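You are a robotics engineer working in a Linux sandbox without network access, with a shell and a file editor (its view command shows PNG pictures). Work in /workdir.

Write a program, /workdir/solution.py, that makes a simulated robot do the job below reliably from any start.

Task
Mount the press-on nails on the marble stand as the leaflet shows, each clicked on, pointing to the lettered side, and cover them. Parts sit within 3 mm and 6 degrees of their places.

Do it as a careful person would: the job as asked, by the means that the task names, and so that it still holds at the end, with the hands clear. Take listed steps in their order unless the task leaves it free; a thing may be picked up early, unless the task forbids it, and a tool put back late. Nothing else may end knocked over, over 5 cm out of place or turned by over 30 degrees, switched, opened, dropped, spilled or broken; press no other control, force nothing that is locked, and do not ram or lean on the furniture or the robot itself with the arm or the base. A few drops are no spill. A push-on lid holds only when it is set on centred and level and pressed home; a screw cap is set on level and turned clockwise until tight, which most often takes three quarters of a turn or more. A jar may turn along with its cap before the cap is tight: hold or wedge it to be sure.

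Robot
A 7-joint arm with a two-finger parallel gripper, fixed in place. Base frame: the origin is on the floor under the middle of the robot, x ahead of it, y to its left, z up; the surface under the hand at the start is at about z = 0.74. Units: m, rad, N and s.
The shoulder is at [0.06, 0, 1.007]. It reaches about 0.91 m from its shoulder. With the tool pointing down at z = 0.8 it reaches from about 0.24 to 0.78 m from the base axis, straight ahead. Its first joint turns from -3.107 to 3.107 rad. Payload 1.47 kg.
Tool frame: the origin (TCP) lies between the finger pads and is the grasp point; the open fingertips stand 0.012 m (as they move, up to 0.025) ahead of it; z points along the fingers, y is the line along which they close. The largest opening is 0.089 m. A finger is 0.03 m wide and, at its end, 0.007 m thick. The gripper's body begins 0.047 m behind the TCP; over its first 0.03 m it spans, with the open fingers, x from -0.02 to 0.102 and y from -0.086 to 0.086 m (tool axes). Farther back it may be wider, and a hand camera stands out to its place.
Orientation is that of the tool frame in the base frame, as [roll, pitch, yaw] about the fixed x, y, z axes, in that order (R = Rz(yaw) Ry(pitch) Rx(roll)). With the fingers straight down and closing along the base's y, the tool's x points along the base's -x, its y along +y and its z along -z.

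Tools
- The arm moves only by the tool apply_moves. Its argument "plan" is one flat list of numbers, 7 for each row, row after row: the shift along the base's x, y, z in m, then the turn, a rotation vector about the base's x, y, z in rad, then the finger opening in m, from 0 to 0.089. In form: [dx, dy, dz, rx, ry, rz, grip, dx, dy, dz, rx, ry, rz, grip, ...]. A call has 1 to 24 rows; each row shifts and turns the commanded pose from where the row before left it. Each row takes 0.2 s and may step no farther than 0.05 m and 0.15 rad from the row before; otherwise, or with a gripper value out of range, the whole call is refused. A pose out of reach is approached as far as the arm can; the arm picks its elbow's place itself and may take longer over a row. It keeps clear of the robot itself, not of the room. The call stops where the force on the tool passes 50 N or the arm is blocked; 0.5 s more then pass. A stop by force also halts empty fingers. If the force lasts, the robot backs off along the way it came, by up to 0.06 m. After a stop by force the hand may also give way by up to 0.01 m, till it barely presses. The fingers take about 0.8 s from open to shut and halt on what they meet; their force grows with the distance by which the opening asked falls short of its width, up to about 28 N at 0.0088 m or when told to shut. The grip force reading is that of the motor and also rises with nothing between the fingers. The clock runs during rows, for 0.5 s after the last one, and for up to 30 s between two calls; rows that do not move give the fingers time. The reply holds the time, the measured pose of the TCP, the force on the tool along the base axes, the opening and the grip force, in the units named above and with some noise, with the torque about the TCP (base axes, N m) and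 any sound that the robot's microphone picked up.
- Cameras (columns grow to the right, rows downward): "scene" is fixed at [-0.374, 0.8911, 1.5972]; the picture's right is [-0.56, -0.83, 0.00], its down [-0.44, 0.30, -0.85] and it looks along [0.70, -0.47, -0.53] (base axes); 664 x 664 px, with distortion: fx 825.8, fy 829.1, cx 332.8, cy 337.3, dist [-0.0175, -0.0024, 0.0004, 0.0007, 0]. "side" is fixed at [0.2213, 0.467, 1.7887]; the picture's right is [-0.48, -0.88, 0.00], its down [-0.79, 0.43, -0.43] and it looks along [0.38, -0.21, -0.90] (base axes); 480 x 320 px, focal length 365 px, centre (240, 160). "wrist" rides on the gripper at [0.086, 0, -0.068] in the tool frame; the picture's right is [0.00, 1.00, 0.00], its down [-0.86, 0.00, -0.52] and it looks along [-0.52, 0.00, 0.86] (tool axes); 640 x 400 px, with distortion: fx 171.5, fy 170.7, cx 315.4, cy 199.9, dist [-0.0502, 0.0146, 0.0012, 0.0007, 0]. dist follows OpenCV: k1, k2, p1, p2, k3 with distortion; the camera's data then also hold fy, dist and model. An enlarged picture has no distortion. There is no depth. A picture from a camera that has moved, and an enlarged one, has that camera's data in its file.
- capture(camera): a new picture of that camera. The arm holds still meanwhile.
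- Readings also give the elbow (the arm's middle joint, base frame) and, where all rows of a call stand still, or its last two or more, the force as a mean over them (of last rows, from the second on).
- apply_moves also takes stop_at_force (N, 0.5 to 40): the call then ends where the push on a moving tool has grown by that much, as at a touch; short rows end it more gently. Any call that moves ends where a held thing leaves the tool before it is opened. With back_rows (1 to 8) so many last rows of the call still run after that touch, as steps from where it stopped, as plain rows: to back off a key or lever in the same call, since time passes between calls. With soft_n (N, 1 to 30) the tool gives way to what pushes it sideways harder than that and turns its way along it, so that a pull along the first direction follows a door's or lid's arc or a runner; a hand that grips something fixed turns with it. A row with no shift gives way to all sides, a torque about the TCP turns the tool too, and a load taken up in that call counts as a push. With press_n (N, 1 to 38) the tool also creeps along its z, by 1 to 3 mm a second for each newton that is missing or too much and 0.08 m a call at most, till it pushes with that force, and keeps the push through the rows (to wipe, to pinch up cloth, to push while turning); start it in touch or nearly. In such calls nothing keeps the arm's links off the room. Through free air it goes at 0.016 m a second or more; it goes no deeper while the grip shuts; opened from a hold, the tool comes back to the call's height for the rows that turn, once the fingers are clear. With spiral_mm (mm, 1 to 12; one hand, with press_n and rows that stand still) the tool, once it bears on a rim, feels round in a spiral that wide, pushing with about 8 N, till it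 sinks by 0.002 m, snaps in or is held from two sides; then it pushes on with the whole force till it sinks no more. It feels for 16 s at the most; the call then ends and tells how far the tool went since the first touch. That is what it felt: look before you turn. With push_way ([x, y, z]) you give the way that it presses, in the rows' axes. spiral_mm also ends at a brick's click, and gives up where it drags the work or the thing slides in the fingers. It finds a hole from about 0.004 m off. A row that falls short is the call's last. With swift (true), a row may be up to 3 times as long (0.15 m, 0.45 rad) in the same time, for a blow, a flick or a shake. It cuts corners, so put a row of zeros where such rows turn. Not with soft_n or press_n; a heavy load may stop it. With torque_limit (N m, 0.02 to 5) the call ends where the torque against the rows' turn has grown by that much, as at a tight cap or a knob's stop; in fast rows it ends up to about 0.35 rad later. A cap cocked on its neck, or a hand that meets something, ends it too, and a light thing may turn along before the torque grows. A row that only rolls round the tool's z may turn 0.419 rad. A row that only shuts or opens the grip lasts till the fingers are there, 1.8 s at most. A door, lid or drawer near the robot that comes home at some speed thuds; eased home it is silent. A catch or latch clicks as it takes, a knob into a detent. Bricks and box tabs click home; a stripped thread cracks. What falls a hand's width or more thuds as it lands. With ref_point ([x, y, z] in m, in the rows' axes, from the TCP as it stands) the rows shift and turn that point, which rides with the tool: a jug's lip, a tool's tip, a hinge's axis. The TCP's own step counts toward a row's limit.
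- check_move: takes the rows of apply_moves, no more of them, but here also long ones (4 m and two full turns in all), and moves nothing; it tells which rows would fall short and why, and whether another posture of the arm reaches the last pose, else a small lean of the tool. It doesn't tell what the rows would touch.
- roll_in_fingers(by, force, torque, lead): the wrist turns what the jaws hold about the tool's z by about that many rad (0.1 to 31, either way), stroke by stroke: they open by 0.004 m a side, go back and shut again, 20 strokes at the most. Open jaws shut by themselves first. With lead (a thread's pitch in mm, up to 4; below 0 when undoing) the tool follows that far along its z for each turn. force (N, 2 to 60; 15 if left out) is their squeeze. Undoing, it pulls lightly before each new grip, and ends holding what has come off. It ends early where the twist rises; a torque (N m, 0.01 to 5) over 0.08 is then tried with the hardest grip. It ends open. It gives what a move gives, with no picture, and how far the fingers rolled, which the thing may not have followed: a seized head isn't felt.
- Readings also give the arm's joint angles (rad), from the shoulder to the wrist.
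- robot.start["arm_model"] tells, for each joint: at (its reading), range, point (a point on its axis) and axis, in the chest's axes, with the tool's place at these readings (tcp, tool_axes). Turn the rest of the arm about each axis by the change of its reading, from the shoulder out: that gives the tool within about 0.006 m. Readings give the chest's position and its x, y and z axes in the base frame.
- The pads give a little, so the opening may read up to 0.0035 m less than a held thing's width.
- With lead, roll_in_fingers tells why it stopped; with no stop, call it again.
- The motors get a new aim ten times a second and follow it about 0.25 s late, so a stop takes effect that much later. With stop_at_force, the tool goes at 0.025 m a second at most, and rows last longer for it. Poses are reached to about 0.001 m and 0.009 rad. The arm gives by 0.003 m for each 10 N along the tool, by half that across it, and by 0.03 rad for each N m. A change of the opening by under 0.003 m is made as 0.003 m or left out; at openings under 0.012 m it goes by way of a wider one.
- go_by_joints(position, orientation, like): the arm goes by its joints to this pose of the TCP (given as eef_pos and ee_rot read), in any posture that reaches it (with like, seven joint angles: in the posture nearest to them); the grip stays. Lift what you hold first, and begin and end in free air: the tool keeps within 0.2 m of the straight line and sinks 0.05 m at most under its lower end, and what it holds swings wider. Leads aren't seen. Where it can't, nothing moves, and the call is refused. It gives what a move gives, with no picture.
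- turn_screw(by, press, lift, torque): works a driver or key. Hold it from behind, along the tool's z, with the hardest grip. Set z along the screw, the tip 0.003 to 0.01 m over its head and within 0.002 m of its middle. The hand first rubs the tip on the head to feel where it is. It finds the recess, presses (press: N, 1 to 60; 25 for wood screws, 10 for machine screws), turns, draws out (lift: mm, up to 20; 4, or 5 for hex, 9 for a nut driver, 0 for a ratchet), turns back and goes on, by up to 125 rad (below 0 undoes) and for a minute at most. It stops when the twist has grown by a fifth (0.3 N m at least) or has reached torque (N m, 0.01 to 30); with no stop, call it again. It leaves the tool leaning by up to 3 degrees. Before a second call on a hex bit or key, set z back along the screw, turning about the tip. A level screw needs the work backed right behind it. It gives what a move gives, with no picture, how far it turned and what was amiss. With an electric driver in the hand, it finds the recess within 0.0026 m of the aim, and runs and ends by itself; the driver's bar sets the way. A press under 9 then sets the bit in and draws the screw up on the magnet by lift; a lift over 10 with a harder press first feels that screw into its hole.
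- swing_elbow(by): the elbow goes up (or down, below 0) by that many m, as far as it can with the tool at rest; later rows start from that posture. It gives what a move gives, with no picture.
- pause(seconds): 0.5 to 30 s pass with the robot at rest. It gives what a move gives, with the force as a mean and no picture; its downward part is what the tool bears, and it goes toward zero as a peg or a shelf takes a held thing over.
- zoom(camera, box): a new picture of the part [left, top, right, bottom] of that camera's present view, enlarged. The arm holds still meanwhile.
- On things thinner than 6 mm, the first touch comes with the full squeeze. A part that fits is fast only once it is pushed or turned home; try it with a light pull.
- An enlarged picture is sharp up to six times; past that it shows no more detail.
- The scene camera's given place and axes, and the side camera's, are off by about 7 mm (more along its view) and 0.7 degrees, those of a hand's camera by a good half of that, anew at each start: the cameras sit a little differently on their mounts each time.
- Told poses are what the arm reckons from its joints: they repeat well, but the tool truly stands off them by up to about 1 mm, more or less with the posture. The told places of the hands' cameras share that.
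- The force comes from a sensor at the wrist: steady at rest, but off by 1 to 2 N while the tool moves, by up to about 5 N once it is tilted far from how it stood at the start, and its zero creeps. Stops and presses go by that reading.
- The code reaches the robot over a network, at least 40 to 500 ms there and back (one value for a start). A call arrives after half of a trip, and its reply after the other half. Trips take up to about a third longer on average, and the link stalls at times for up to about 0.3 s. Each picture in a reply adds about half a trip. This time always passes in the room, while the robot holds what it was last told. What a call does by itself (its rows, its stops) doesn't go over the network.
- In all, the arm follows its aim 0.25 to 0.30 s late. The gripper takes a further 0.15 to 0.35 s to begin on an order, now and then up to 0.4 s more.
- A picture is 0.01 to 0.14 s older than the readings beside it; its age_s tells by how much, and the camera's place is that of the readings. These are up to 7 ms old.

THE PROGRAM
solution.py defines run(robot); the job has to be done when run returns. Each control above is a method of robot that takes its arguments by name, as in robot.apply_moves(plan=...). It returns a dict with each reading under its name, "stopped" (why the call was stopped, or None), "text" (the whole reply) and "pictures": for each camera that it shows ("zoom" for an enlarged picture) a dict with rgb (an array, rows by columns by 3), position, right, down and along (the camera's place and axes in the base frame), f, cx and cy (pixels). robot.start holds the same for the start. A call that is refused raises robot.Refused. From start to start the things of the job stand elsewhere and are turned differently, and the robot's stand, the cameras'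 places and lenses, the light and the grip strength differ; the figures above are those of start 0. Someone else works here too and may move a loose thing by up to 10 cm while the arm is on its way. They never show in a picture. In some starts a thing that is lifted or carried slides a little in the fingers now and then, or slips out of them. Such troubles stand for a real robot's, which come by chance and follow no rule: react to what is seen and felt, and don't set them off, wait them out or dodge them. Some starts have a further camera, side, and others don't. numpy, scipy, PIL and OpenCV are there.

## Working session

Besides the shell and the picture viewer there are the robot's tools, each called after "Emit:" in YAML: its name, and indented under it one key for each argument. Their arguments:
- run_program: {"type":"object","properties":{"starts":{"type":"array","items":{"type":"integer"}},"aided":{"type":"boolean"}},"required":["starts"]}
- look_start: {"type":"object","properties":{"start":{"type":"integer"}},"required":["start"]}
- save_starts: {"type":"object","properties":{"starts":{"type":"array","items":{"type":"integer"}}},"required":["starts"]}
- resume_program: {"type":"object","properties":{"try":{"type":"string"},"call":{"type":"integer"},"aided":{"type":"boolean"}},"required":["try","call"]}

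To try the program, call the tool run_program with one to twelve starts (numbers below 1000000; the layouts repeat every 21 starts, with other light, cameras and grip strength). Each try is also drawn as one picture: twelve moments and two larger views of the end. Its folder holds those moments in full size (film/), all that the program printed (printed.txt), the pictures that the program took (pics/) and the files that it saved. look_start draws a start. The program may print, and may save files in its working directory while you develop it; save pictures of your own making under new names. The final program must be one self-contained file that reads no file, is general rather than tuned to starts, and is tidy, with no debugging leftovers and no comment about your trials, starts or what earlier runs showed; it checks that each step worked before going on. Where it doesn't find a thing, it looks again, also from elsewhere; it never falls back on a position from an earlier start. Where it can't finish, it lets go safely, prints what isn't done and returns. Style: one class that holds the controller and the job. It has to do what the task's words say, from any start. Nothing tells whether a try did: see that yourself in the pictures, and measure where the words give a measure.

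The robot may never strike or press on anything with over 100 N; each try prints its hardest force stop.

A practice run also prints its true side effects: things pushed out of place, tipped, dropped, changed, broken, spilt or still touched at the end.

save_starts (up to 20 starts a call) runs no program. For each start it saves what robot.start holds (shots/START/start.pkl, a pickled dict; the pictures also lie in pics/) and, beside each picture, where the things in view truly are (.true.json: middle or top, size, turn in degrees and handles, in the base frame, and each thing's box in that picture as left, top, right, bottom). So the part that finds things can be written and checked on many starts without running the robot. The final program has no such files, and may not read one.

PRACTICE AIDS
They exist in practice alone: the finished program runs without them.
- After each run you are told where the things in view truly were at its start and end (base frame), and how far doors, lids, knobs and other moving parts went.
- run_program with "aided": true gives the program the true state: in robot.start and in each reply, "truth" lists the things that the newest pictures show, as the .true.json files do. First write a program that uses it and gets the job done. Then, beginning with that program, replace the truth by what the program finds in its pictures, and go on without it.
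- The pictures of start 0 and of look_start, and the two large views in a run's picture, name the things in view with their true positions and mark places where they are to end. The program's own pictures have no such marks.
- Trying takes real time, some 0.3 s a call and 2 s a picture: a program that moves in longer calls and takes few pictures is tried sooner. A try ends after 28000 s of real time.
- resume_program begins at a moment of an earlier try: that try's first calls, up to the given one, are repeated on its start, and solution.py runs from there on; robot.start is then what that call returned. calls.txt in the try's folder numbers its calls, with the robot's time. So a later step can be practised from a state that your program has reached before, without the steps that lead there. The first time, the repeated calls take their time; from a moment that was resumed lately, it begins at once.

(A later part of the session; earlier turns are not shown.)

View /workdir/runs/026_start49/film.png

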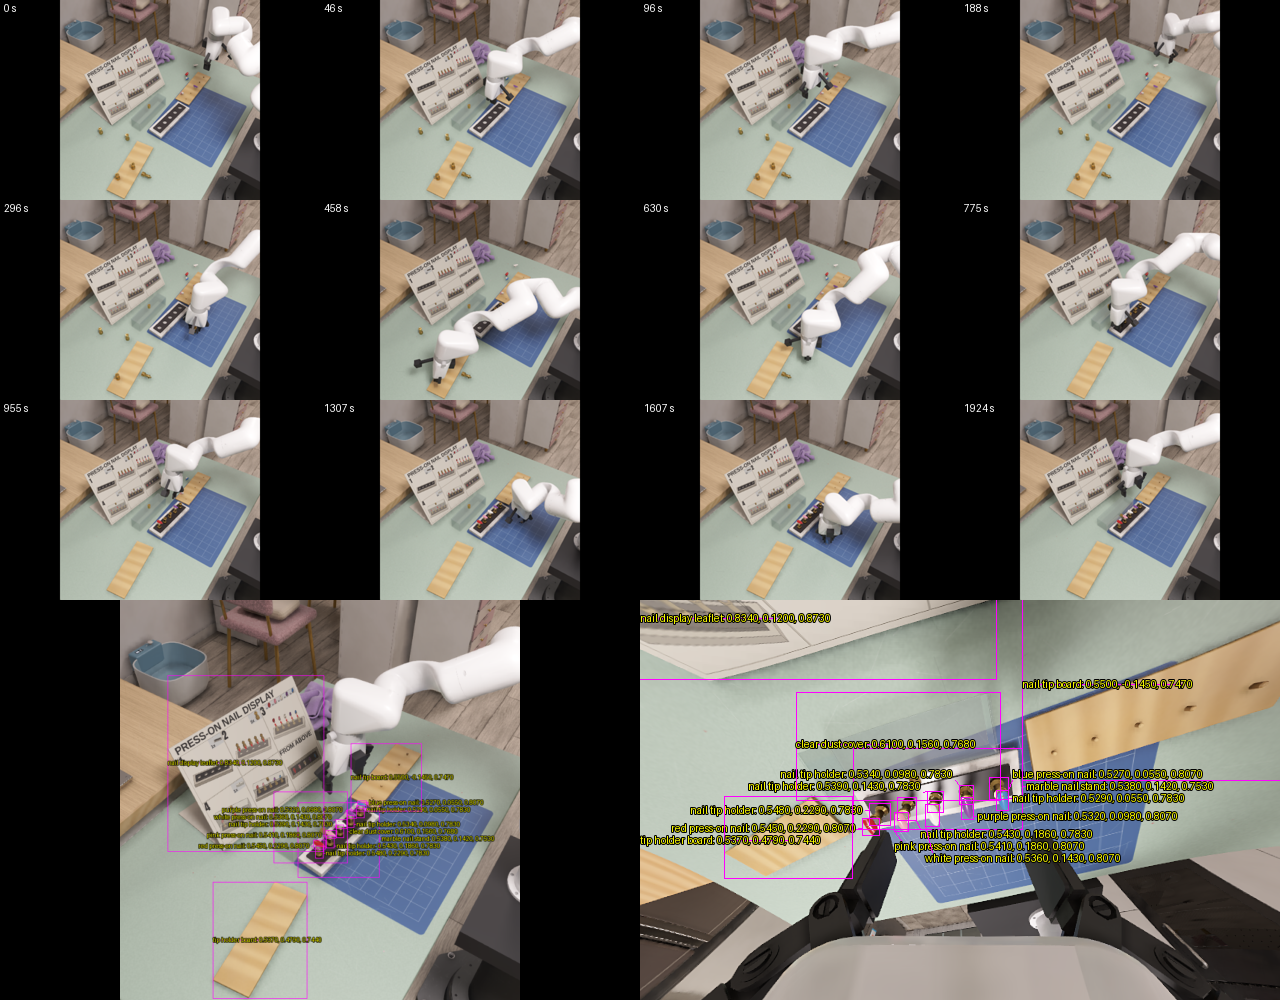

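```bash
cd /workdir && wc -l src/*.py && cat build.sh && cat src/a_head.py
```

```text
   241 src/a_head.py
   311 src/b_motion.py
    99 src/c_camera.py
   299 src/d_vision.py
    44 src/dev_collect.py
   102 src/dev_log.py
    81 src/e_survey.py
   153 src/f_grasp.py
   201 src/g_find.py
   430 src/h_job.py
    31 src/x_chaos.py
    18 src/x_comp.py
    21 src/x_cover.py
  2031 total
#!/bin/sh
cd /workdir; cat src/a_head.py > _s.py; echo >> _s.py
cat src/b_motion.py src/c_camera.py src/d_vision.py src/e_survey.py src/f_grasp.py src/g_find.py src/h_job.py >> _s.py
if [ "$1" = dev ]; then cat _s.py src/dev_log.py $2 > solution.py; else cp _s.py solution.py; fi
python3 -c "import solution"; wc -l solution.py
"""Mounts five press-on nails on their marble stand and covers them.

Every part is located by fitting its known outline to enlarged pictures of the
hand camera.  Parts that lie tipped over or cannot be taken from straight above
are first stood up in front of the stand.  Units are m, rad and N; shapes are
written in mm.
"""
from collections import Counter
from dataclasses import dataclass
from itertools import product
from types import SimpleNamespace as Record

import cv2
import numpy as np
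from scipy.spatial.transform import Rotation

MM = 0.001
DEG = np.pi / 180
UP = np.array([0.0, 0.0, 1.0])

# Nails in the leaflet's order, thumb to little finger: length and width.
NAILS = {"red": (33, 15.8), "pink": (30, 13), "white": (32, 14), "purple": (30, 12.8), "blue": (26, 12)}
# Cross-sections of a shell: place along it, half width, arch (as shares) and ridge height.
SHELL = [(-.42, .22, .05, 15.8), (-.38, .36, .15, 15.7), (-.28, .495, .3, 16.2), (-.12, .5, .3, 16.6),
         (.04, .51, .31, 16.6), (.22, .45, .25, 16.3), (.38, .34, .14, 15.6), (.5, .2, .05, 14.9),
         (.58, .05, .01, 14.6)]
# Turned shapes as convex pieces of (radius, height).
SOCKET = [(5.85, 0), (6.25, .4), (6.25, 13.4)]
HOLDER = [[(9, 0), (9.85, .8), (9.85, 13.7), (6.1, 17.8)], [(6.1, 17.8), (6.1, 34)],
          [(8.1, 34), (8.85, 34.8), (8.85, 37.2), (8.1, 38)], [(3.25, 38), (3.25, 45), (2.25, 46)]]
KNOB = [(8, 66), (8, 84)]
MARBLE = (250, 80, 0, 20)
PLATE = (220, 48, 20, 27)
BOARD = (280, 90, 0, 8)
COVER = (228, 56, 0, 66)
LEAFLET = (420, 297, 63 * DEG)
# Roll and pitch, in degrees, at which things come to rest on the flat, and at which they may lean on something.
RESTS = {"holder": [(0, 0), (92, 0)], "cover": [(0, 0)], **dict.fromkeys(
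    NAILS, [(0, 0), (90, 0), (-90, 0), (132, 0), (-132, 0), (165, 0), (-165, 0), (0, -70), (0, 48)])}
PROPPED = {"holder": [(roll, 0) for roll in (20, 40, 65, 115, 140, 165)], "cover": [(15, 0), (30, 0)],
           **dict.fromkeys(NAILS, [(45, 0), (-45, 0), (180, 70), (180, -70), *product(range(-135, 181, 45), (-35, 35))])}
HOLE_PITCH = 44 * MM
SEATS = dict(zip(NAILS, range(-2, 3)), cover=0)
PEGS = [(55 * i, -12) for i in range(-2, 3)]
# Heights on the stand, in mm: of the foot of a seated thing, and of the rim on which it stops when it is set off centre.
FITS = {"holder": (20, 27), "cover": (20, 27), **dict.fromkeys(NAILS, (58, 66))}
# How far beside its seat a thing bears flat on that rim, along and across the stand.
RIM_SPOTS = {"holder": [(0, -14)], "cover": [], **dict.fromkeys(NAILS, [(4.7, 0)])}
SKIN = 1.5 * MM
# How far the joints give (rad for each N m), and the hand itself along and about its axes (m for each N, rad for each N m).
JOINT_GIVE = np.repeat([1.2e-3, 1.85e-3], (4, 3))
HAND_GIVE = np.diag([0.15 * MM, 0.15 * MM, 0.3 * MM, 0.03, 0.03, 0.03])
# How far a told pose of the camera is off from one posture to the next.
SLACK = np.repeat([0.7 * MM, 0.12 * DEG], 3)
WIDE_OPEN = 0.089
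TABLE_HEIGHT = 0.74
# The elbow angle past which the arm gets in its own way.
FOLDED = 2.85
# Room between each open pad and a part, with its cost, and the leans that the hand may take.
ROOMS = ((6 * MM, 0.0), (3.5 * MM, 0.5), (2 * MM, 1.3))
LEANS = np.arange(-62, 55, 4) * DEG
# Colours as log(red / green) and log(blue / green), with the table top as the white balance's reference.
TABLE_TINT = np.array([0.91, 1.0, 0.935])
COLOURS = {"table": [(-.09, -.07), (-.09, .02)], "mat": [(-.25, .36), (-.14, .22), (-.05, .1)],
           "wood": [(.09, -.21), (.2, -.36)], "cloth": [(.14, .25)], "white": [(.035, -.03)],
           "holder": [(.03, -.47), (.22, -.58), (.35, -.9)], "red": [(.95, 0), (.7, -.2)], "pink": [(.4, .12)],
           "purple": [(.42, .58)], "blue": [(-.5, .44), (-.41, .35)], "dark": []}
# How things show in a picture: colours, thinnest stripe (mm), least and most area (square mm), height (mm).
LOOKS = {"cover": (["holder", "wood"], 2, 100, 700, 75), "holder": (["holder"], 2, 50, 2500, 22),
         **{kind: ([kind], 1.5, 14, 700, 12) for kind in ("red", "purple", "pink", "blue")},
         "white": (["white"], 5, 50, 700, 10)}
# Bearings, in degrees, of the far and the near pictures of a survey; repeated surveys take the two sets in turn.
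TILES = [((44, 15, -15, -44), (-40, 0, 40)), ((56, 28, 0, -28, -56), (-60, -20, 20, 60))]
MAP_STEP = 2 * MM
MAP_GRID = np.dstack(np.meshgrid(np.arange(0.1, 1.1, MAP_STEP), np.arange(-0.85, 0.85, MAP_STEP)))
CLASS = {name: index for index, name in enumerate(COLOURS)}


@dataclass(eq=False)
class Thing:
    """Something on the table: its origin is the middle of its foot, and a nail's x axis points to its tip."""
    kind: str
    name: str
    place: np.ndarray
    axes: np.ndarray
    share: float = 0.0
    lift: float = 0.0
    seat: int = None
    clicked: bool = False
    place_in_hand: np.ndarray = None
    axes_in_hand: np.ndarray = None


class Setback(Exception):
    """A step did not work and has to be tried afresh."""


def turn(vector):
    return Rotation.from_rotvec(vector).as_matrix()


def rotvec(matrix):
    return Rotation.from_matrix(matrix).as_rotvec()


def unit(vector):
    return vector / (np.linalg.norm(vector, axis=-1, keepdims=True) + 1e-12)


def heading(vector):
    return np.arctan2(vector[1], vector[0])


def wrap(angle):
    return (angle + np.pi) % (2 * np.pi) - np.pi


def level(yaw):
    return np.array([np.cos(yaw), np.sin(yaw), 0.0])


def hand_axes(yaw, lean=0.0):
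    """Fingers down, camera looking towards yaw; a positive lean lowers the camera's side."""
    return turn(yaw * UP) @ turn([0, -lean, 0]) @ np.diag([-1.0, 1.0, -1.0])


def fingertip(opening):
    """How far the fingertips stand ahead of the TCP."""
    return np.sqrt(0.055 ** 2 - ((opening - 0.017) / 2) ** 2) - 0.0299


def turned(profile, sides=40):
    angles = np.arange(sides) * 2 * np.pi / sides
    return np.array([[r * np.cos(a), r * np.sin(a), z] for r, z in profile for a in angles]) * MM


def cuboid(length, width, bottom, top):
    return np.array([[x * length, y * width, z] for x in (-.5, .5) for y in (-.5, .5) for z in (bottom, top)]) * MM


def shell(length, width):
    points = []
    for along, half, arch, ridge in SHELL:
        points += [[along * length, c * half * width, ridge - arch * width * c * c]
                   for c in (-1, -.75, -.4, 0, .4, .75, 1)]
        points += [[along * length, c * half * width, ridge - arch * width - .7] for c in (-.95, .95)]
    return np.array(points) * MM


def wires(*box):
    """The edges of a box, cut into short runs of ten points each."""
    points, runs = cuboid(*box), []
    for i, bit in product(range(8), (1, 2, 4)):
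        if not i & bit:
            count = round(np.linalg.norm(points[i | bit] - points[i]) / 0.028)
            runs.append(np.linspace(points[i], points[i | bit], 10 * count + 2)[1:-1].reshape(count, 10, 3))
    return np.vstack(runs)


def sheet(length, height, slope):
    return cuboid(length, 1, 0, height) @ turn([np.pi / 2 - slope, 0, 0])


def colour_table():
    """The nearest colour for each pair of log ratios, in steps of 0.01 from -1.28 on."""
    grid = np.moveaxis(np.mgrid[-128:128, -128:128], 0, -1) / 100
    owners, tints = zip(*[(CLASS[name], tint) for name in COLOURS for tint in COLOURS[name]])
    return np.array(owners, np.uint8)[np.linalg.norm(grid[:, :, None] - tints, axis=-1).argmin(-1)]


def disc(diameter):
    return cv2.getStructuringElement(cv2.MORPH_ELLIPSE, (int(diameter) // 2 * 2 + 1,) * 2)


def paint(mask, pixels, value=1):
    """Fills the convex hull of some pixels."""
    hull = cv2.convexHull(np.clip(pixels, -30000, 30000).astype(np.float32))
    return cv2.fillConvexPoly(mask, np.round(hull * 16).astype(np.int32), value, shift=4)


def pose(kind, place, axes):
    return Thing(kind, f"{kind} nail" if kind in NAILS else kind, np.array(place, float), np.array(axes, float))


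def tilt(thing):
    return np.arccos(np.clip(thing.axes[2, 2], -1, 1))


def corners(thing, pieces=None):
    """The points of each convex piece of a thing, in the base frame."""
    return [piece @ thing.axes.T + thing.place for piece in pieces or SHAPES[thing.kind]]


def rank(thing):
    """The leaflet's order: holders, nails, cover."""
    return {"holder": 0, "cover": 2}.get(thing.kind, 1)


def middle(thing):
    return thing.place + thing.axes[:, 2] * {"holder": 22, "cover": 75}.get(thing.kind, 10) * MM


NEAREST_COLOUR = colour_table()
COVER_WIRES = np.vstack([wires(228, 56, 0, 65), wires(225, 53, 0, 63.5)])
SHAPES = {colour: [shell(*size), turned(SOCKET)] for colour, size in NAILS.items()}
SHAPES.update(holder=[turned(piece) for piece in HOLDER], hole=[turned([(10.5, PLATE[3])])],
              stand=[cuboid(*PLATE)], board=[cuboid(*BOARD)],
              cover=[turned(KNOB, 8)], case=[cuboid(*COVER)], marble=[cuboid(*MARBLE)],
              leaflet=[sheet(*LEAFLET)], fingertips=[cuboid(1, 12.4, -8, 0) + (14.5 * MM, 0, fingertip(0))])
BODIES = {kind: np.vstack(SHAPES[kind])[::3] for kind in (*NAILS, "holder")}
BODIES["cover"] = np.vstack([*SHAPES["case"], *SHAPES["cover"], wires(*COVER)[:, ::5].reshape(-1, 3)])


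class NailDisplay:
    """The arm's controller and the job."""

    def __init__(self, robot):
        self.robot = robot
        start = robot.start
        model, chest = start["arm_model"], np.array(start["chest position"])
        self.arm = Record(at=np.array(model["at"]), points=np.array(model["point"]) + chest,
                          axes=unit(np.array(model["axis"])), tcp=np.array(model["tcp"]) + chest,
                          tool=Rotation.from_matrix(np.transpose(model["tool_axes"])).as_matrix(),
                          low=np.array(model["range"])[:, 0], high=np.array(model["range"])[:, 1])
        self.shoulder = self.arm.points[0]
        self.grip = min(start["width"], WIDE_OPEN)
        self.held = self.ignored = None
        self.snapped = False
        self.task, self.failures, self.vain_searches = None, Counter(), 0
        self.chance = np.random.default_rng(0)
        self.read(start)
        self.lens = start["pictures"]["wrist"]
        self.mount_place = self.axes.T @ (self.lens["position"] - self.tcp)
        self.mount_axes = self.axes.T @ self.camera_axes(self.lens)
        self.mount_error = np.zeros(6)
        self.balance = self.dim = self.table_top = None
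        self.table, self.haze = TABLE_HEIGHT, 0
        self.calibrated = self.stand_moved = False
        self.stand = self.cover = self.leaflet = self.last_seen = None
        self.parts, self.boards, self.clutter = [], [], []
```

```bash
cd /workdir && cat src/h_job.py
```

```text
    # ---- Handling

    def hold(self, thing):
        self.held = thing
        thing.axes_in_hand, thing.place_in_hand = self.axes.T @ thing.axes, self.axes.T @ (thing.place - self.tcp)

    def hand_pose(self, place, axes):
        """The tool pose at which the held thing has this pose."""
        tool = axes @ self.held.axes_in_hand.T
        return place - tool @ self.held.place_in_hand, tool

    def hover(self, grasp, height):
        """Comes to a height over a grasp, and feels its way where the hand has little room."""
        spots = grasp.tcp + (height + np.arange(0, 0.1, 0.01))[:, None] * UP
        gap = self.hand_clearance(spots, np.array([grasp.axes] * len(spots)), self.grip, self.solids())
        above = spots[np.minimum(gap, 0.011).argmax()]
        self.travel(above, grasp.axes, self.inverse(above[None], grasp.axes[None], grasp.joints[None])[0][0])
        self.settle()
        if above[2] > spots[0, 2]:
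            self.reach(spots[0], grasp.axes, 2 * MM)

    def pick(self, thing, grasp):
        """Checks from just above that a thing is still there, comes down round it and grips it."""
        self.stand_clear(grasp.opening)
        lift, thing.lift = thing.lift * UP, 0.0
        thing.place, grasp.tcp = thing.place + lift, grasp.tcp + lift
        self.hover(grasp, np.ptp(np.vstack(corners(thing))[:, 2]) + 0.015)
        now = self.look_again(thing)
        twist = now.axes @ thing.axes.T
        if now.share < 0.38 or np.linalg.norm(middle(now) - middle(thing)) > 9 * MM or abs(rotvec(twist)[2]) > 12 * DEG:
            raise self.lose(thing, "is no longer where it was")
        tcp, axes = now.place + twist @ (grasp.tcp - thing.place), twist @ grasp.axes
        thing.place, thing.axes = now.place, now.axes
        self.come_down(thing, tcp, axes, lift)
        self.set_grip(0)
        if self.width < 5 * MM or grasp.put is None and abs(self.width - grasp.width) > 3.5 * MM:
            self.set_grip(grasp.opening)
            raise self.lose(thing, "was not gripped well")
        thing.place = thing.place + axes[:, 1] * ((self.tcp - tcp) @ axes[:, 1])
        if thing.kind not in NAILS and grasp.put is None:
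            thing.axes = self.axes @ hand_axes(np.pi / 2).T
        self.hold(thing)

    def look_again(self, thing):
        """Where one close picture shows a thing whose height and attitude are known."""
        view = self.picture(middle(thing), 0.032)
        now = max(self.recognise(thing.kind, middle(thing), [view], [], thing.axes),
                  self.refit(thing, view, (2, 2, 0, 0, 0, 6), np.eye(3)), key=lambda guess: guess.share)
        if thing.kind == "cover":
            now.share = min(now.share, self.face_cover(now, 25) + 0.15 * (tilt(now) > 3 * DEG))
        return now

    def come_down(self, thing, tcp, axes, lift):
        """Lowers the open fingers round a thing.  Close over a floor, they feel for it and take their height from it."""
        gap = self.hand_clearance(tcp[None] - lift, axes[None], self.grip, self.floors())[0] - SKIN
        try:
            self.reach(np.r_[tcp[:2], self.tcp[2] - 8 * MM], axes)
            self.reach(tcp + 5 * MM * UP, axes)
        except Setback:
            raise self.lose(thing, "was in the way of the fingers") from None
        if self.feel_down(self.tcp[2] - tcp[2] + (gap + 3 * MM) * (gap < 2.5 * MM)):
            if self.tcp[2] + gap > tcp[2] + 5.5 * MM:
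                raise self.lose(thing, "was in the way of the fingers")
            thing.place[2] += self.tcp[2] + gap - tcp[2]
            tcp[2] = self.tcp[2] + gap
        if self.tcp[2] < tcp[2] - 0.4 * MM:
            self.reach(tcp, axes)

    def release(self, room):
        """Opens the fingers by some room on each side and lifts them off the thing."""
        thing, self.held = self.held, None
        self.set_grip(self.width + 2 * room)
        self.rise(np.ptp(np.vstack(corners(thing))[:, 2]) + 0.012)
        self.settle()

    def set_aside(self, lean, sag=0.0):
        """Sets the held thing down on a free part of the table, with the hand at a lean, allowing for some sag."""
        thing, load = self.held, self.load()
        others = self.solids()[1:]
        spots = np.array([(x, y, self.table + 5 * MM) for x in np.arange(0.33, 0.55, 0.03) for y in np.arange(-0.3, 0.5, 0.04)])
        room = np.minimum(self.distance(spots, others), [self.on_table(spot) for spot in spots])
        cost = 40 * np.maximum(0, (0.15 if thing.kind == "cover" else 0.09) - room) + np.linalg.norm(spots - (thing.place + self.stand.place) / 2, axis=1)
        choices = [(rank, yaw) for rank in cost.argsort()[:6] for yaw in np.arange(0, 360, 30) * DEG]
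        axes = np.array([hand_axes(yaw, lean) for _, yaw in choices])
        points = load @ axes.transpose(0, 2, 1)
        tcp = np.array([spots[rank] for rank, _ in choices]) - points.mean(1)
        tcp[:, 2] = self.table - points[..., 2].min(1)
        gap = self.hand_clearance(tcp, axes, self.width + 0.02, others, load)
        joints, effort = self.postures(tcp + (0.025 + sag) * UP, axes)
        total = effort + self.postures(tcp, axes)[1] + [4 * cost[rank] for rank, _ in choices] + 1000 * (gap < 0.012)
        tops = axes @ thing.axes_in_hand[:, 2]
        if abs(tops[0, 2]) < 0.8:
            total += self.righting_cost(tcp + points.mean(1), tops, others)
        best = total.argmin()
        if total[best] > 500:
            raise Setback("there was no room to set a thing down")
        self.travel(tcp[best] + (0.025 + sag) * UP, axes[best], joints[best])
        self.reach(tcp[best] + (0.01 + sag) * UP, axes[best])
        self.put_down(0.025 + sag)

    def righting_cost(self, centres, tops, solids):
        """How hard it is to take parts that lie at these places from their top ends, to stand them up."""
        axes = np.array([hand_axes(heading(top), -58 * DEG) for top in tops])
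        tcp = centres - 0.02 * axes[:, :, 2]
        effort = np.maximum(*(self.postures(tcp + rise * UP, axes)[1] for rise in (0, 0.06)))
        return np.minimum(0.5 * effort, 8) + 8 * (self.hand_clearance(tcp, axes, 0.04, solids) < 0.012)

    def put_down(self, depth):
        """Lowers the held thing till it touches, lets go and forgets its pose, which it may change as it settles."""
        thing = self.held
        self.feel_down(depth)
        self.release(0.01)
        self.lose(thing, "was put down")
        return thing

    # ---- Mounting

    def goal(self, kind, seat):
        stand = self.stand
        return pose(kind, stand.place + stand.axes @ (seat * HOLE_PITCH, 0, FITS[kind][0] * MM),
                    stand.axes @ turn(-np.pi / 2 * UP * (kind in NAILS)))

    def free_seats(self, kind):
        taken = [thing.seat for thing in self.things() if thing.kind == kind]
        return [seat for seat in (range(2, -3, -1) if kind == "holder" else [SEATS[kind]]) if seat not in taken]

    def look_at_stand(self):
        """Checks that the stand is still there and, unless the cover's edges are close to its own, corrects its place."""
        view = self.picture(self.stand.place + PLATE[3] * MM * UP, 0.085)
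        veiled = self.cover and np.linalg.norm(self.cover.place - self.stand.place) < 0.06
        stand, play = pose("stand", self.stand.place, self.stand.axes), (3, 3, 3, 0, 0, 2)
        stand.share = self.fit(stand, [view], play, (14, 10, 7, 5, 4))
        if stand.share < 0.65:
            wider = self.refit(self.stand, view, play, self.stand.axes, 4)
            stand = wider if wider.share > max(0.6, stand.share + 0.15) else stand
        if stand.share < 0.4:
            self.stand_moved = True
            raise Setback("the stand is no longer where it was")
        if not veiled:
            along = np.clip((self.tcp - stand.place) @ stand.axes[:, 0], -2 * HOLE_PITCH, 2 * HOLE_PITCH)
            top = stand.axes @ (along, 0, PLATE[3] * MM)
            stand.place = self.ground_point(view, self.project(view, stand.place + top), self.table + top[2]) - top
            self.place_stand(stand)

    def look_at_seat(self, kind, seat, view):
        """Corrects the stand's place by one of its holes or holders; tells whether a picture shows it."""
        known = self.goal("holder", seat)
        if kind == "hole":
            known = pose(kind, np.r_[known.place[:2], self.table], known.axes)
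        now = self.refit(known, view, (2, 2, 0, 0, 0, 0), known.axes)
        if now.share > 0.4:
            self.place_stand(pose("stand", self.stand.place + now.place - known.place, self.stand.axes))
        return now.share > 0.4

    def look_in_hand(self):
        """Measures how the held thing sits in the fingers."""
        thing = self.held
        thing.place = thing.place - self.axes[:, 1] * ((middle(thing) - self.tcp) @ self.axes[:, 1])
        view = self.picture(middle(thing) - 0.008 * UP * (thing.kind == "holder"), 0.032)
        now = self.refit(thing, view, (2, 1, 0, 0, 2, 4 * (thing.kind in NAILS)), self.axes)
        if thing.kind == "cover":
            slid = self.refit(thing, view, (3, 1, 0, 0, 0, 0), self.axes[:, ::-1])
            if thing.place[2] - slid.place[2] > 3 * MM:
                now = slid
            now.place, now.axes = now.place + middle(now) - middle(pose("cover", now.place, thing.axes)), thing.axes
            now.share = min(now.share, self.face_cover(now, 20))
        if now.share < 0.3:
            raise Setback(f"the {thing.name} has turned in the fingers")
        thing.place, thing.axes = now.place, now.axes
        self.hold(thing)
        return view

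    def line_up(self, seat):
        """The pose that the held thing is to take, from a picture that shows it just above its place."""
        kind = self.held.kind
        view = self.look_in_hand()
        if kind == "cover":
            self.look_at_stand()
        elif not self.look_at_seat("holder" if kind in NAILS else "hole", seat, view):
            self.look_at_stand()
            if kind in NAILS:
                self.parts = [part for part in self.parts if (part.kind, part.seat) != ("holder", seat)]
            raise Setback(f"the place for the {self.held.name} is not as it should be")
        return self.goal(kind, seat)

    def insert(self, seat):
        """Lowers the held thing into its seat.  A part first touches the rim, which tells how deep it sits in the hand."""
        thing = self.held
        depth = (FITS[thing.kind][1] - FITS[thing.kind][0]) * MM
        goal = self.goal(thing.kind, seat)
        self.travel(*self.hand_pose(np.r_[goal.place[:2], self.table + 0.095], goal.axes))
        self.settle()
        self.look_at_stand()
        self.look_in_hand()
        goal = self.goal(thing.kind, seat)
        self.reach(*self.hand_pose(goal.place + (depth + 7 * MM) * UP, goal.axes))
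        for offset in RIM_SPOTS[thing.kind] + [(0, 0), (0, 0), (0, 1), (0, -1), (1, 0), (-1, 0)]:
            on_rim = offset in RIM_SPOTS[thing.kind]
            goal = self.line_up(seat)
            aim = goal.place + self.stand.axes[:, :2] @ offset * MM
            self.reach(*self.hand_pose(aim + (depth + (7 if on_rim else 2.5) * MM) * UP, goal.axes), 0.4 * MM)
            self.snapped = False
            if not self.feel_down(depth + 12 * MM, force=2.5 if on_rim or thing is self.cover else 7):
                raise Setback(f"the {thing.name} found nothing under it")
            height = thing.place[2] - goal.place[2]
            if height < depth / 2 and not on_rim:
                return
            thing.place[2] += depth - height
            self.hold(thing)
            self.rise(5 * MM)
            self.reach(*self.hand_pose(goal.place + (depth + 5 * MM) * UP, goal.axes), 1.5 * MM)
        raise Setback(f"the {thing.name} does not go in")

    def press(self):
        """Pushes straight down, harder and harder, till a snap is heard; tells whether it was.

        The arm bends under the push, so its aim is led against the bending and the hand stays over the part.
        """
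        self.settle()
        tcp, axes, rest = self.tcp, self.axes, self.wrench

        def bear(force):
            astray = np.r_[(tcp - self.tcp) * (1, 1, 0), rotvec(axes @ self.axes.T)]
            change = astray - self.compliance() @ (rest + (0, 0, force, 0, 0, 0) - self.wrench)
            return self.rows(change[:3], change[3:], 2)

        force = 0
        while not self.snapped and force < (31 if self.held else 42) and tcp[2] - self.tcp[2] < 3.5 * MM and bear(force + 3.5):
            force += 3.5
        for _ in range(8):
            if self.wrench[2] - rest[2] < 2:
                break
            bear(max(0, self.wrench[2] - rest[2] - 10))
        return self.snapped

    def confirm(self, thing):
        """Checks that a thing sits at its place."""
        goal = self.goal(thing.kind, thing.seat)
        now = self.look_again(pose(thing.kind, goal.place, thing.axes))
        if now.share < 0.36 or np.linalg.norm(now.place - goal.place) > 4 * MM:
            raise self.lose(thing, "does not sit at its place")
        thing.place, thing.axes = now.place, now.axes

    def mount(self, thing):
        """Brings a thing to its seat or, if it cannot be taken the right way or is not due, stands it up elsewhere."""
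        grasp = self.plan(thing)
        if grasp is None:
            self.failures[thing.kind] += 0.5
            self.make_room(thing)
            return
        if grasp.put is not None or any(rank(other) < rank(thing) for other in self.loose()):
            self.failures[thing.kind] += 0.25
            self.shift(thing, grasp)
            return
        if thing.kind == "cover" and not self.review():
            return
        self.pick(thing, grasp)
        self.rise(0.025)
        seat = self.free_seats(thing.kind)[0]
        self.insert(seat)
        thing.clicked = thing.kind in NAILS and self.press()
        thing.seat = seat
        self.release(4 * MM)
        self.confirm(thing)
        self.failures[thing.kind] /= 2

    def shift(self, thing, grasp):
        """Moves a thing to a free part of the table."""
        self.pick(thing, grasp)
        self.rise(0.025)
        self.set_aside(grasp.put or 0.0)
        self.inspect_again(thing)

    def make_room(self, thing):
        """Frees a part that offers no grasp: takes away a loose thing beside it, nudges it, or takes out a bare holder."""
        topped = [part.seat for part in self.parts if part.kind in NAILS]
        beside = [other for other in self.things() if other is not thing
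                  and self.distance(middle(thing), self.bulk(other)) < 0.04
                  and (other.seat is None or other.seat not in topped and self.failures[thing.kind] > 2)]
        for other in sorted(beside, key=lambda other: other.seat is not None):
            self.ignored = other
            helps, self.ignored = self.plan(thing), None
            grasp = helps and self.plan(other)
            if grasp:
                self.shift(other, grasp)
                return
        self.nudge(thing)

    def pushes(self, thing):
        """Ways to shove a part towards open room with the shut fingertips."""
        centre, solids = middle(thing), self.solids(thing)
        points = BODIES[thing.kind] @ thing.axes.T + thing.place - centre
        found = []
        for yaw, far in product(heading(self.stand.axes[:, 0]) + np.arange(0, 360, 22.5) * DEG, (0.02, 0.011)):
            way = level(yaw)
            ahead = self.distance(centre + points[::2] + far * way + 2 * MM * UP, solids[1:]).min()
            if ahead < -1.5 * MM or self.on_table(centre + far * way) < 0.05:
                continue
            for across, lean, height in product((0, 180, 90, -90), (0, -25, 25, -50), (3, 6, 9)):
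                axes = hand_axes(yaw + across * DEG, lean * DEG)
                tips = (cuboid(30, 14, 0, 0) + (0, 0, fingertip(0))) @ axes.T
                lead = tips[tips @ way > (tips @ way).max() - MM].mean(0)
                start = centre + way * ((points @ way).min() - 4 * MM) + (points[:, 2].min() + height * MM) * UP - lead
                path = start + np.vstack([np.outer((0.03, 0.012), UP), np.outer(np.linspace(0, far + 4 * MM, 4), way)])
                gap = self.hand_clearance(path, np.array([axes] * len(path)), 0, solids).min()
                if gap > 2.2 * MM:
                    found.append(Record(tcp=start, axes=axes, way=way, far=far + 4 * MM, cost=0.02 * abs(lean)
                                        + 0.4 * (across % 180 == 0) + 0.1 * height - 100 * far
                                        - 60 * min(ahead, 0.03) - 150 * min(gap, 8 * MM)))
        return found

    def nudge(self, thing):
        push = self.choose(self.pushes(thing), 1.0)
        if push is None:
            raise self.lose(thing, "cannot be reached")
        self.stand_clear(0)
        self.hover(push, 0.035)
        self.lose(thing, "is being moved")
        self.reach(push.tcp, push.axes)
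        self.move(push.tcp + push.far * push.way, step=3 * MM, stop_at_force=6)
        self.move(push.tcp, step=5 * MM)
        self.inspect_again(pose(thing.kind, thing.place + push.far * push.way, thing.axes))

    def inspect_again(self, thing):
        self.haze = 50
        self.stand_clear(WIDE_OPEN)
        self.inspect([thing.kind], middle(thing))

    def push_home(self, nail):
        """Clicks a nail on with the shut fingertips."""
        self.stand_clear(0)
        self.over_stand(nail.seat * HOLE_PITCH, nail.place[2] - self.table + 0.01 + fingertip(0))
        self.look_at_stand()
        self.confirm(nail)
        self.reach(nail.place + (0.021 + fingertip(0)) * UP)
        self.snapped = False
        if self.feel_down(0.01):
            self.press()
            nail.clicked = True
        self.rise(0.025)
        self.settle()
        self.confirm(nail)

    def askew(self, nail):
        allowed = min(3.5 + 0.5 * self.failures[nail.kind], 5) * DEG
        return abs(wrap(heading(nail.axes[:, 0]) - heading(-self.stand.axes[:, 1]))) > allowed

    def straighten(self, nail):
        """Turns a mounted nail till it points to the lettered side."""
        self.failures[nail.kind] += 0.5
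        grasp = self.choose(self.upright_grasps(nail), 0)
        if grasp is None:
            raise Setback(f"the {nail.name} cannot be turned")
        self.pick(nail, grasp)
        self.look_in_hand()
        self.reach(*self.hand_pose(nail.place, self.goal(nail.kind, nail.seat).axes))
        self.release(4 * MM)
        self.confirm(nail)

    # ---- The job

    def loose(self):
        return [thing for thing in self.things() if thing.seat is None]

    def undone(self):
        nails = {part.kind: part for part in self.parts if part.kind in NAILS and part.seat is not None}
        lacking = [f"{len(self.free_seats('holder'))} holders are not in their holes"] * bool(self.free_seats("holder"))
        for kind in NAILS:
            if kind not in nails:
                lacking.append(f"the {kind} nail is not mounted")
            elif not nails[kind].clicked or self.askew(nails[kind]):
                lacking.append(f"the {kind} nail is not clicked on straight")
        return lacking + ["the cover is not on"] * bool(self.free_seats("cover"))

    def step(self):
        """Does the next thing in the leaflet's order, but first takes off the stand what has fallen on it."""
        if self.missing() or self.stand_moved:
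            self.task = "search"
            self.search()
            self.stand_moved = False
            return
        self.haze, self.last_seen = 0, None
        for nail in self.parts:
            if nail.kind in NAILS and nail.seat is not None and (not nail.clicked or self.askew(nail)):
                self.task = nail.kind
                (self.straighten if nail.clicked else self.push_home)(nail)
                return
        over_marble = [self.solid(self.stand, *MARBLE[:2], 0, 200)]
        thing = min(self.loose(), key=lambda thing: (
            self.distance(middle(thing), over_marble) > 0, rank(thing),
            (tilt(thing) > 7 * DEG) + np.linalg.norm(thing.place - self.shoulder)
            + 3 * int(self.failures[thing.kind]) * self.chance.random()))
        self.task = thing.kind
        self.mount(thing)

    def review(self):
        """Looks over all the nails once more before they are covered; tells whether all is well."""
        self.stand_clear(WIDE_OPEN)
        self.over_stand(0, 0.13)
        self.look_at_stand()
        nails = [part for part in self.parts if part.kind in NAILS]
        for nail in nails:
            self.confirm(nail)
        return not any(map(self.askew, nails))

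    def let_go(self):
        """Sets down what the hand still holds, which may hang lower than is known."""
        for attempt in (lambda: (self.rise(0.03), self.set_aside(0.0, 0.025)), lambda: self.put_down(0.15)):
            try:
                if self.held:
                    attempt()
            except Setback as setback:
                print(f"Setback: {setback}.")

    def work(self):
        while self.undone() and max(self.failures.values(), default=0) < 9:
            try:
                self.step()
            except (Setback, self.robot.Refused, ValueError, cv2.error) as setback:
                print(f"Setback: {setback}.")
                self.failures[self.task] += 1
                self.let_go()
        self.haze = 150
        self.stand_clear(WIDE_OPEN)
        print("Not done: " + "; ".join(self.undone()) + "." if self.undone() else "The nails are mounted and covered.")


def run(robot):
    NailDisplay(robot).work()
```

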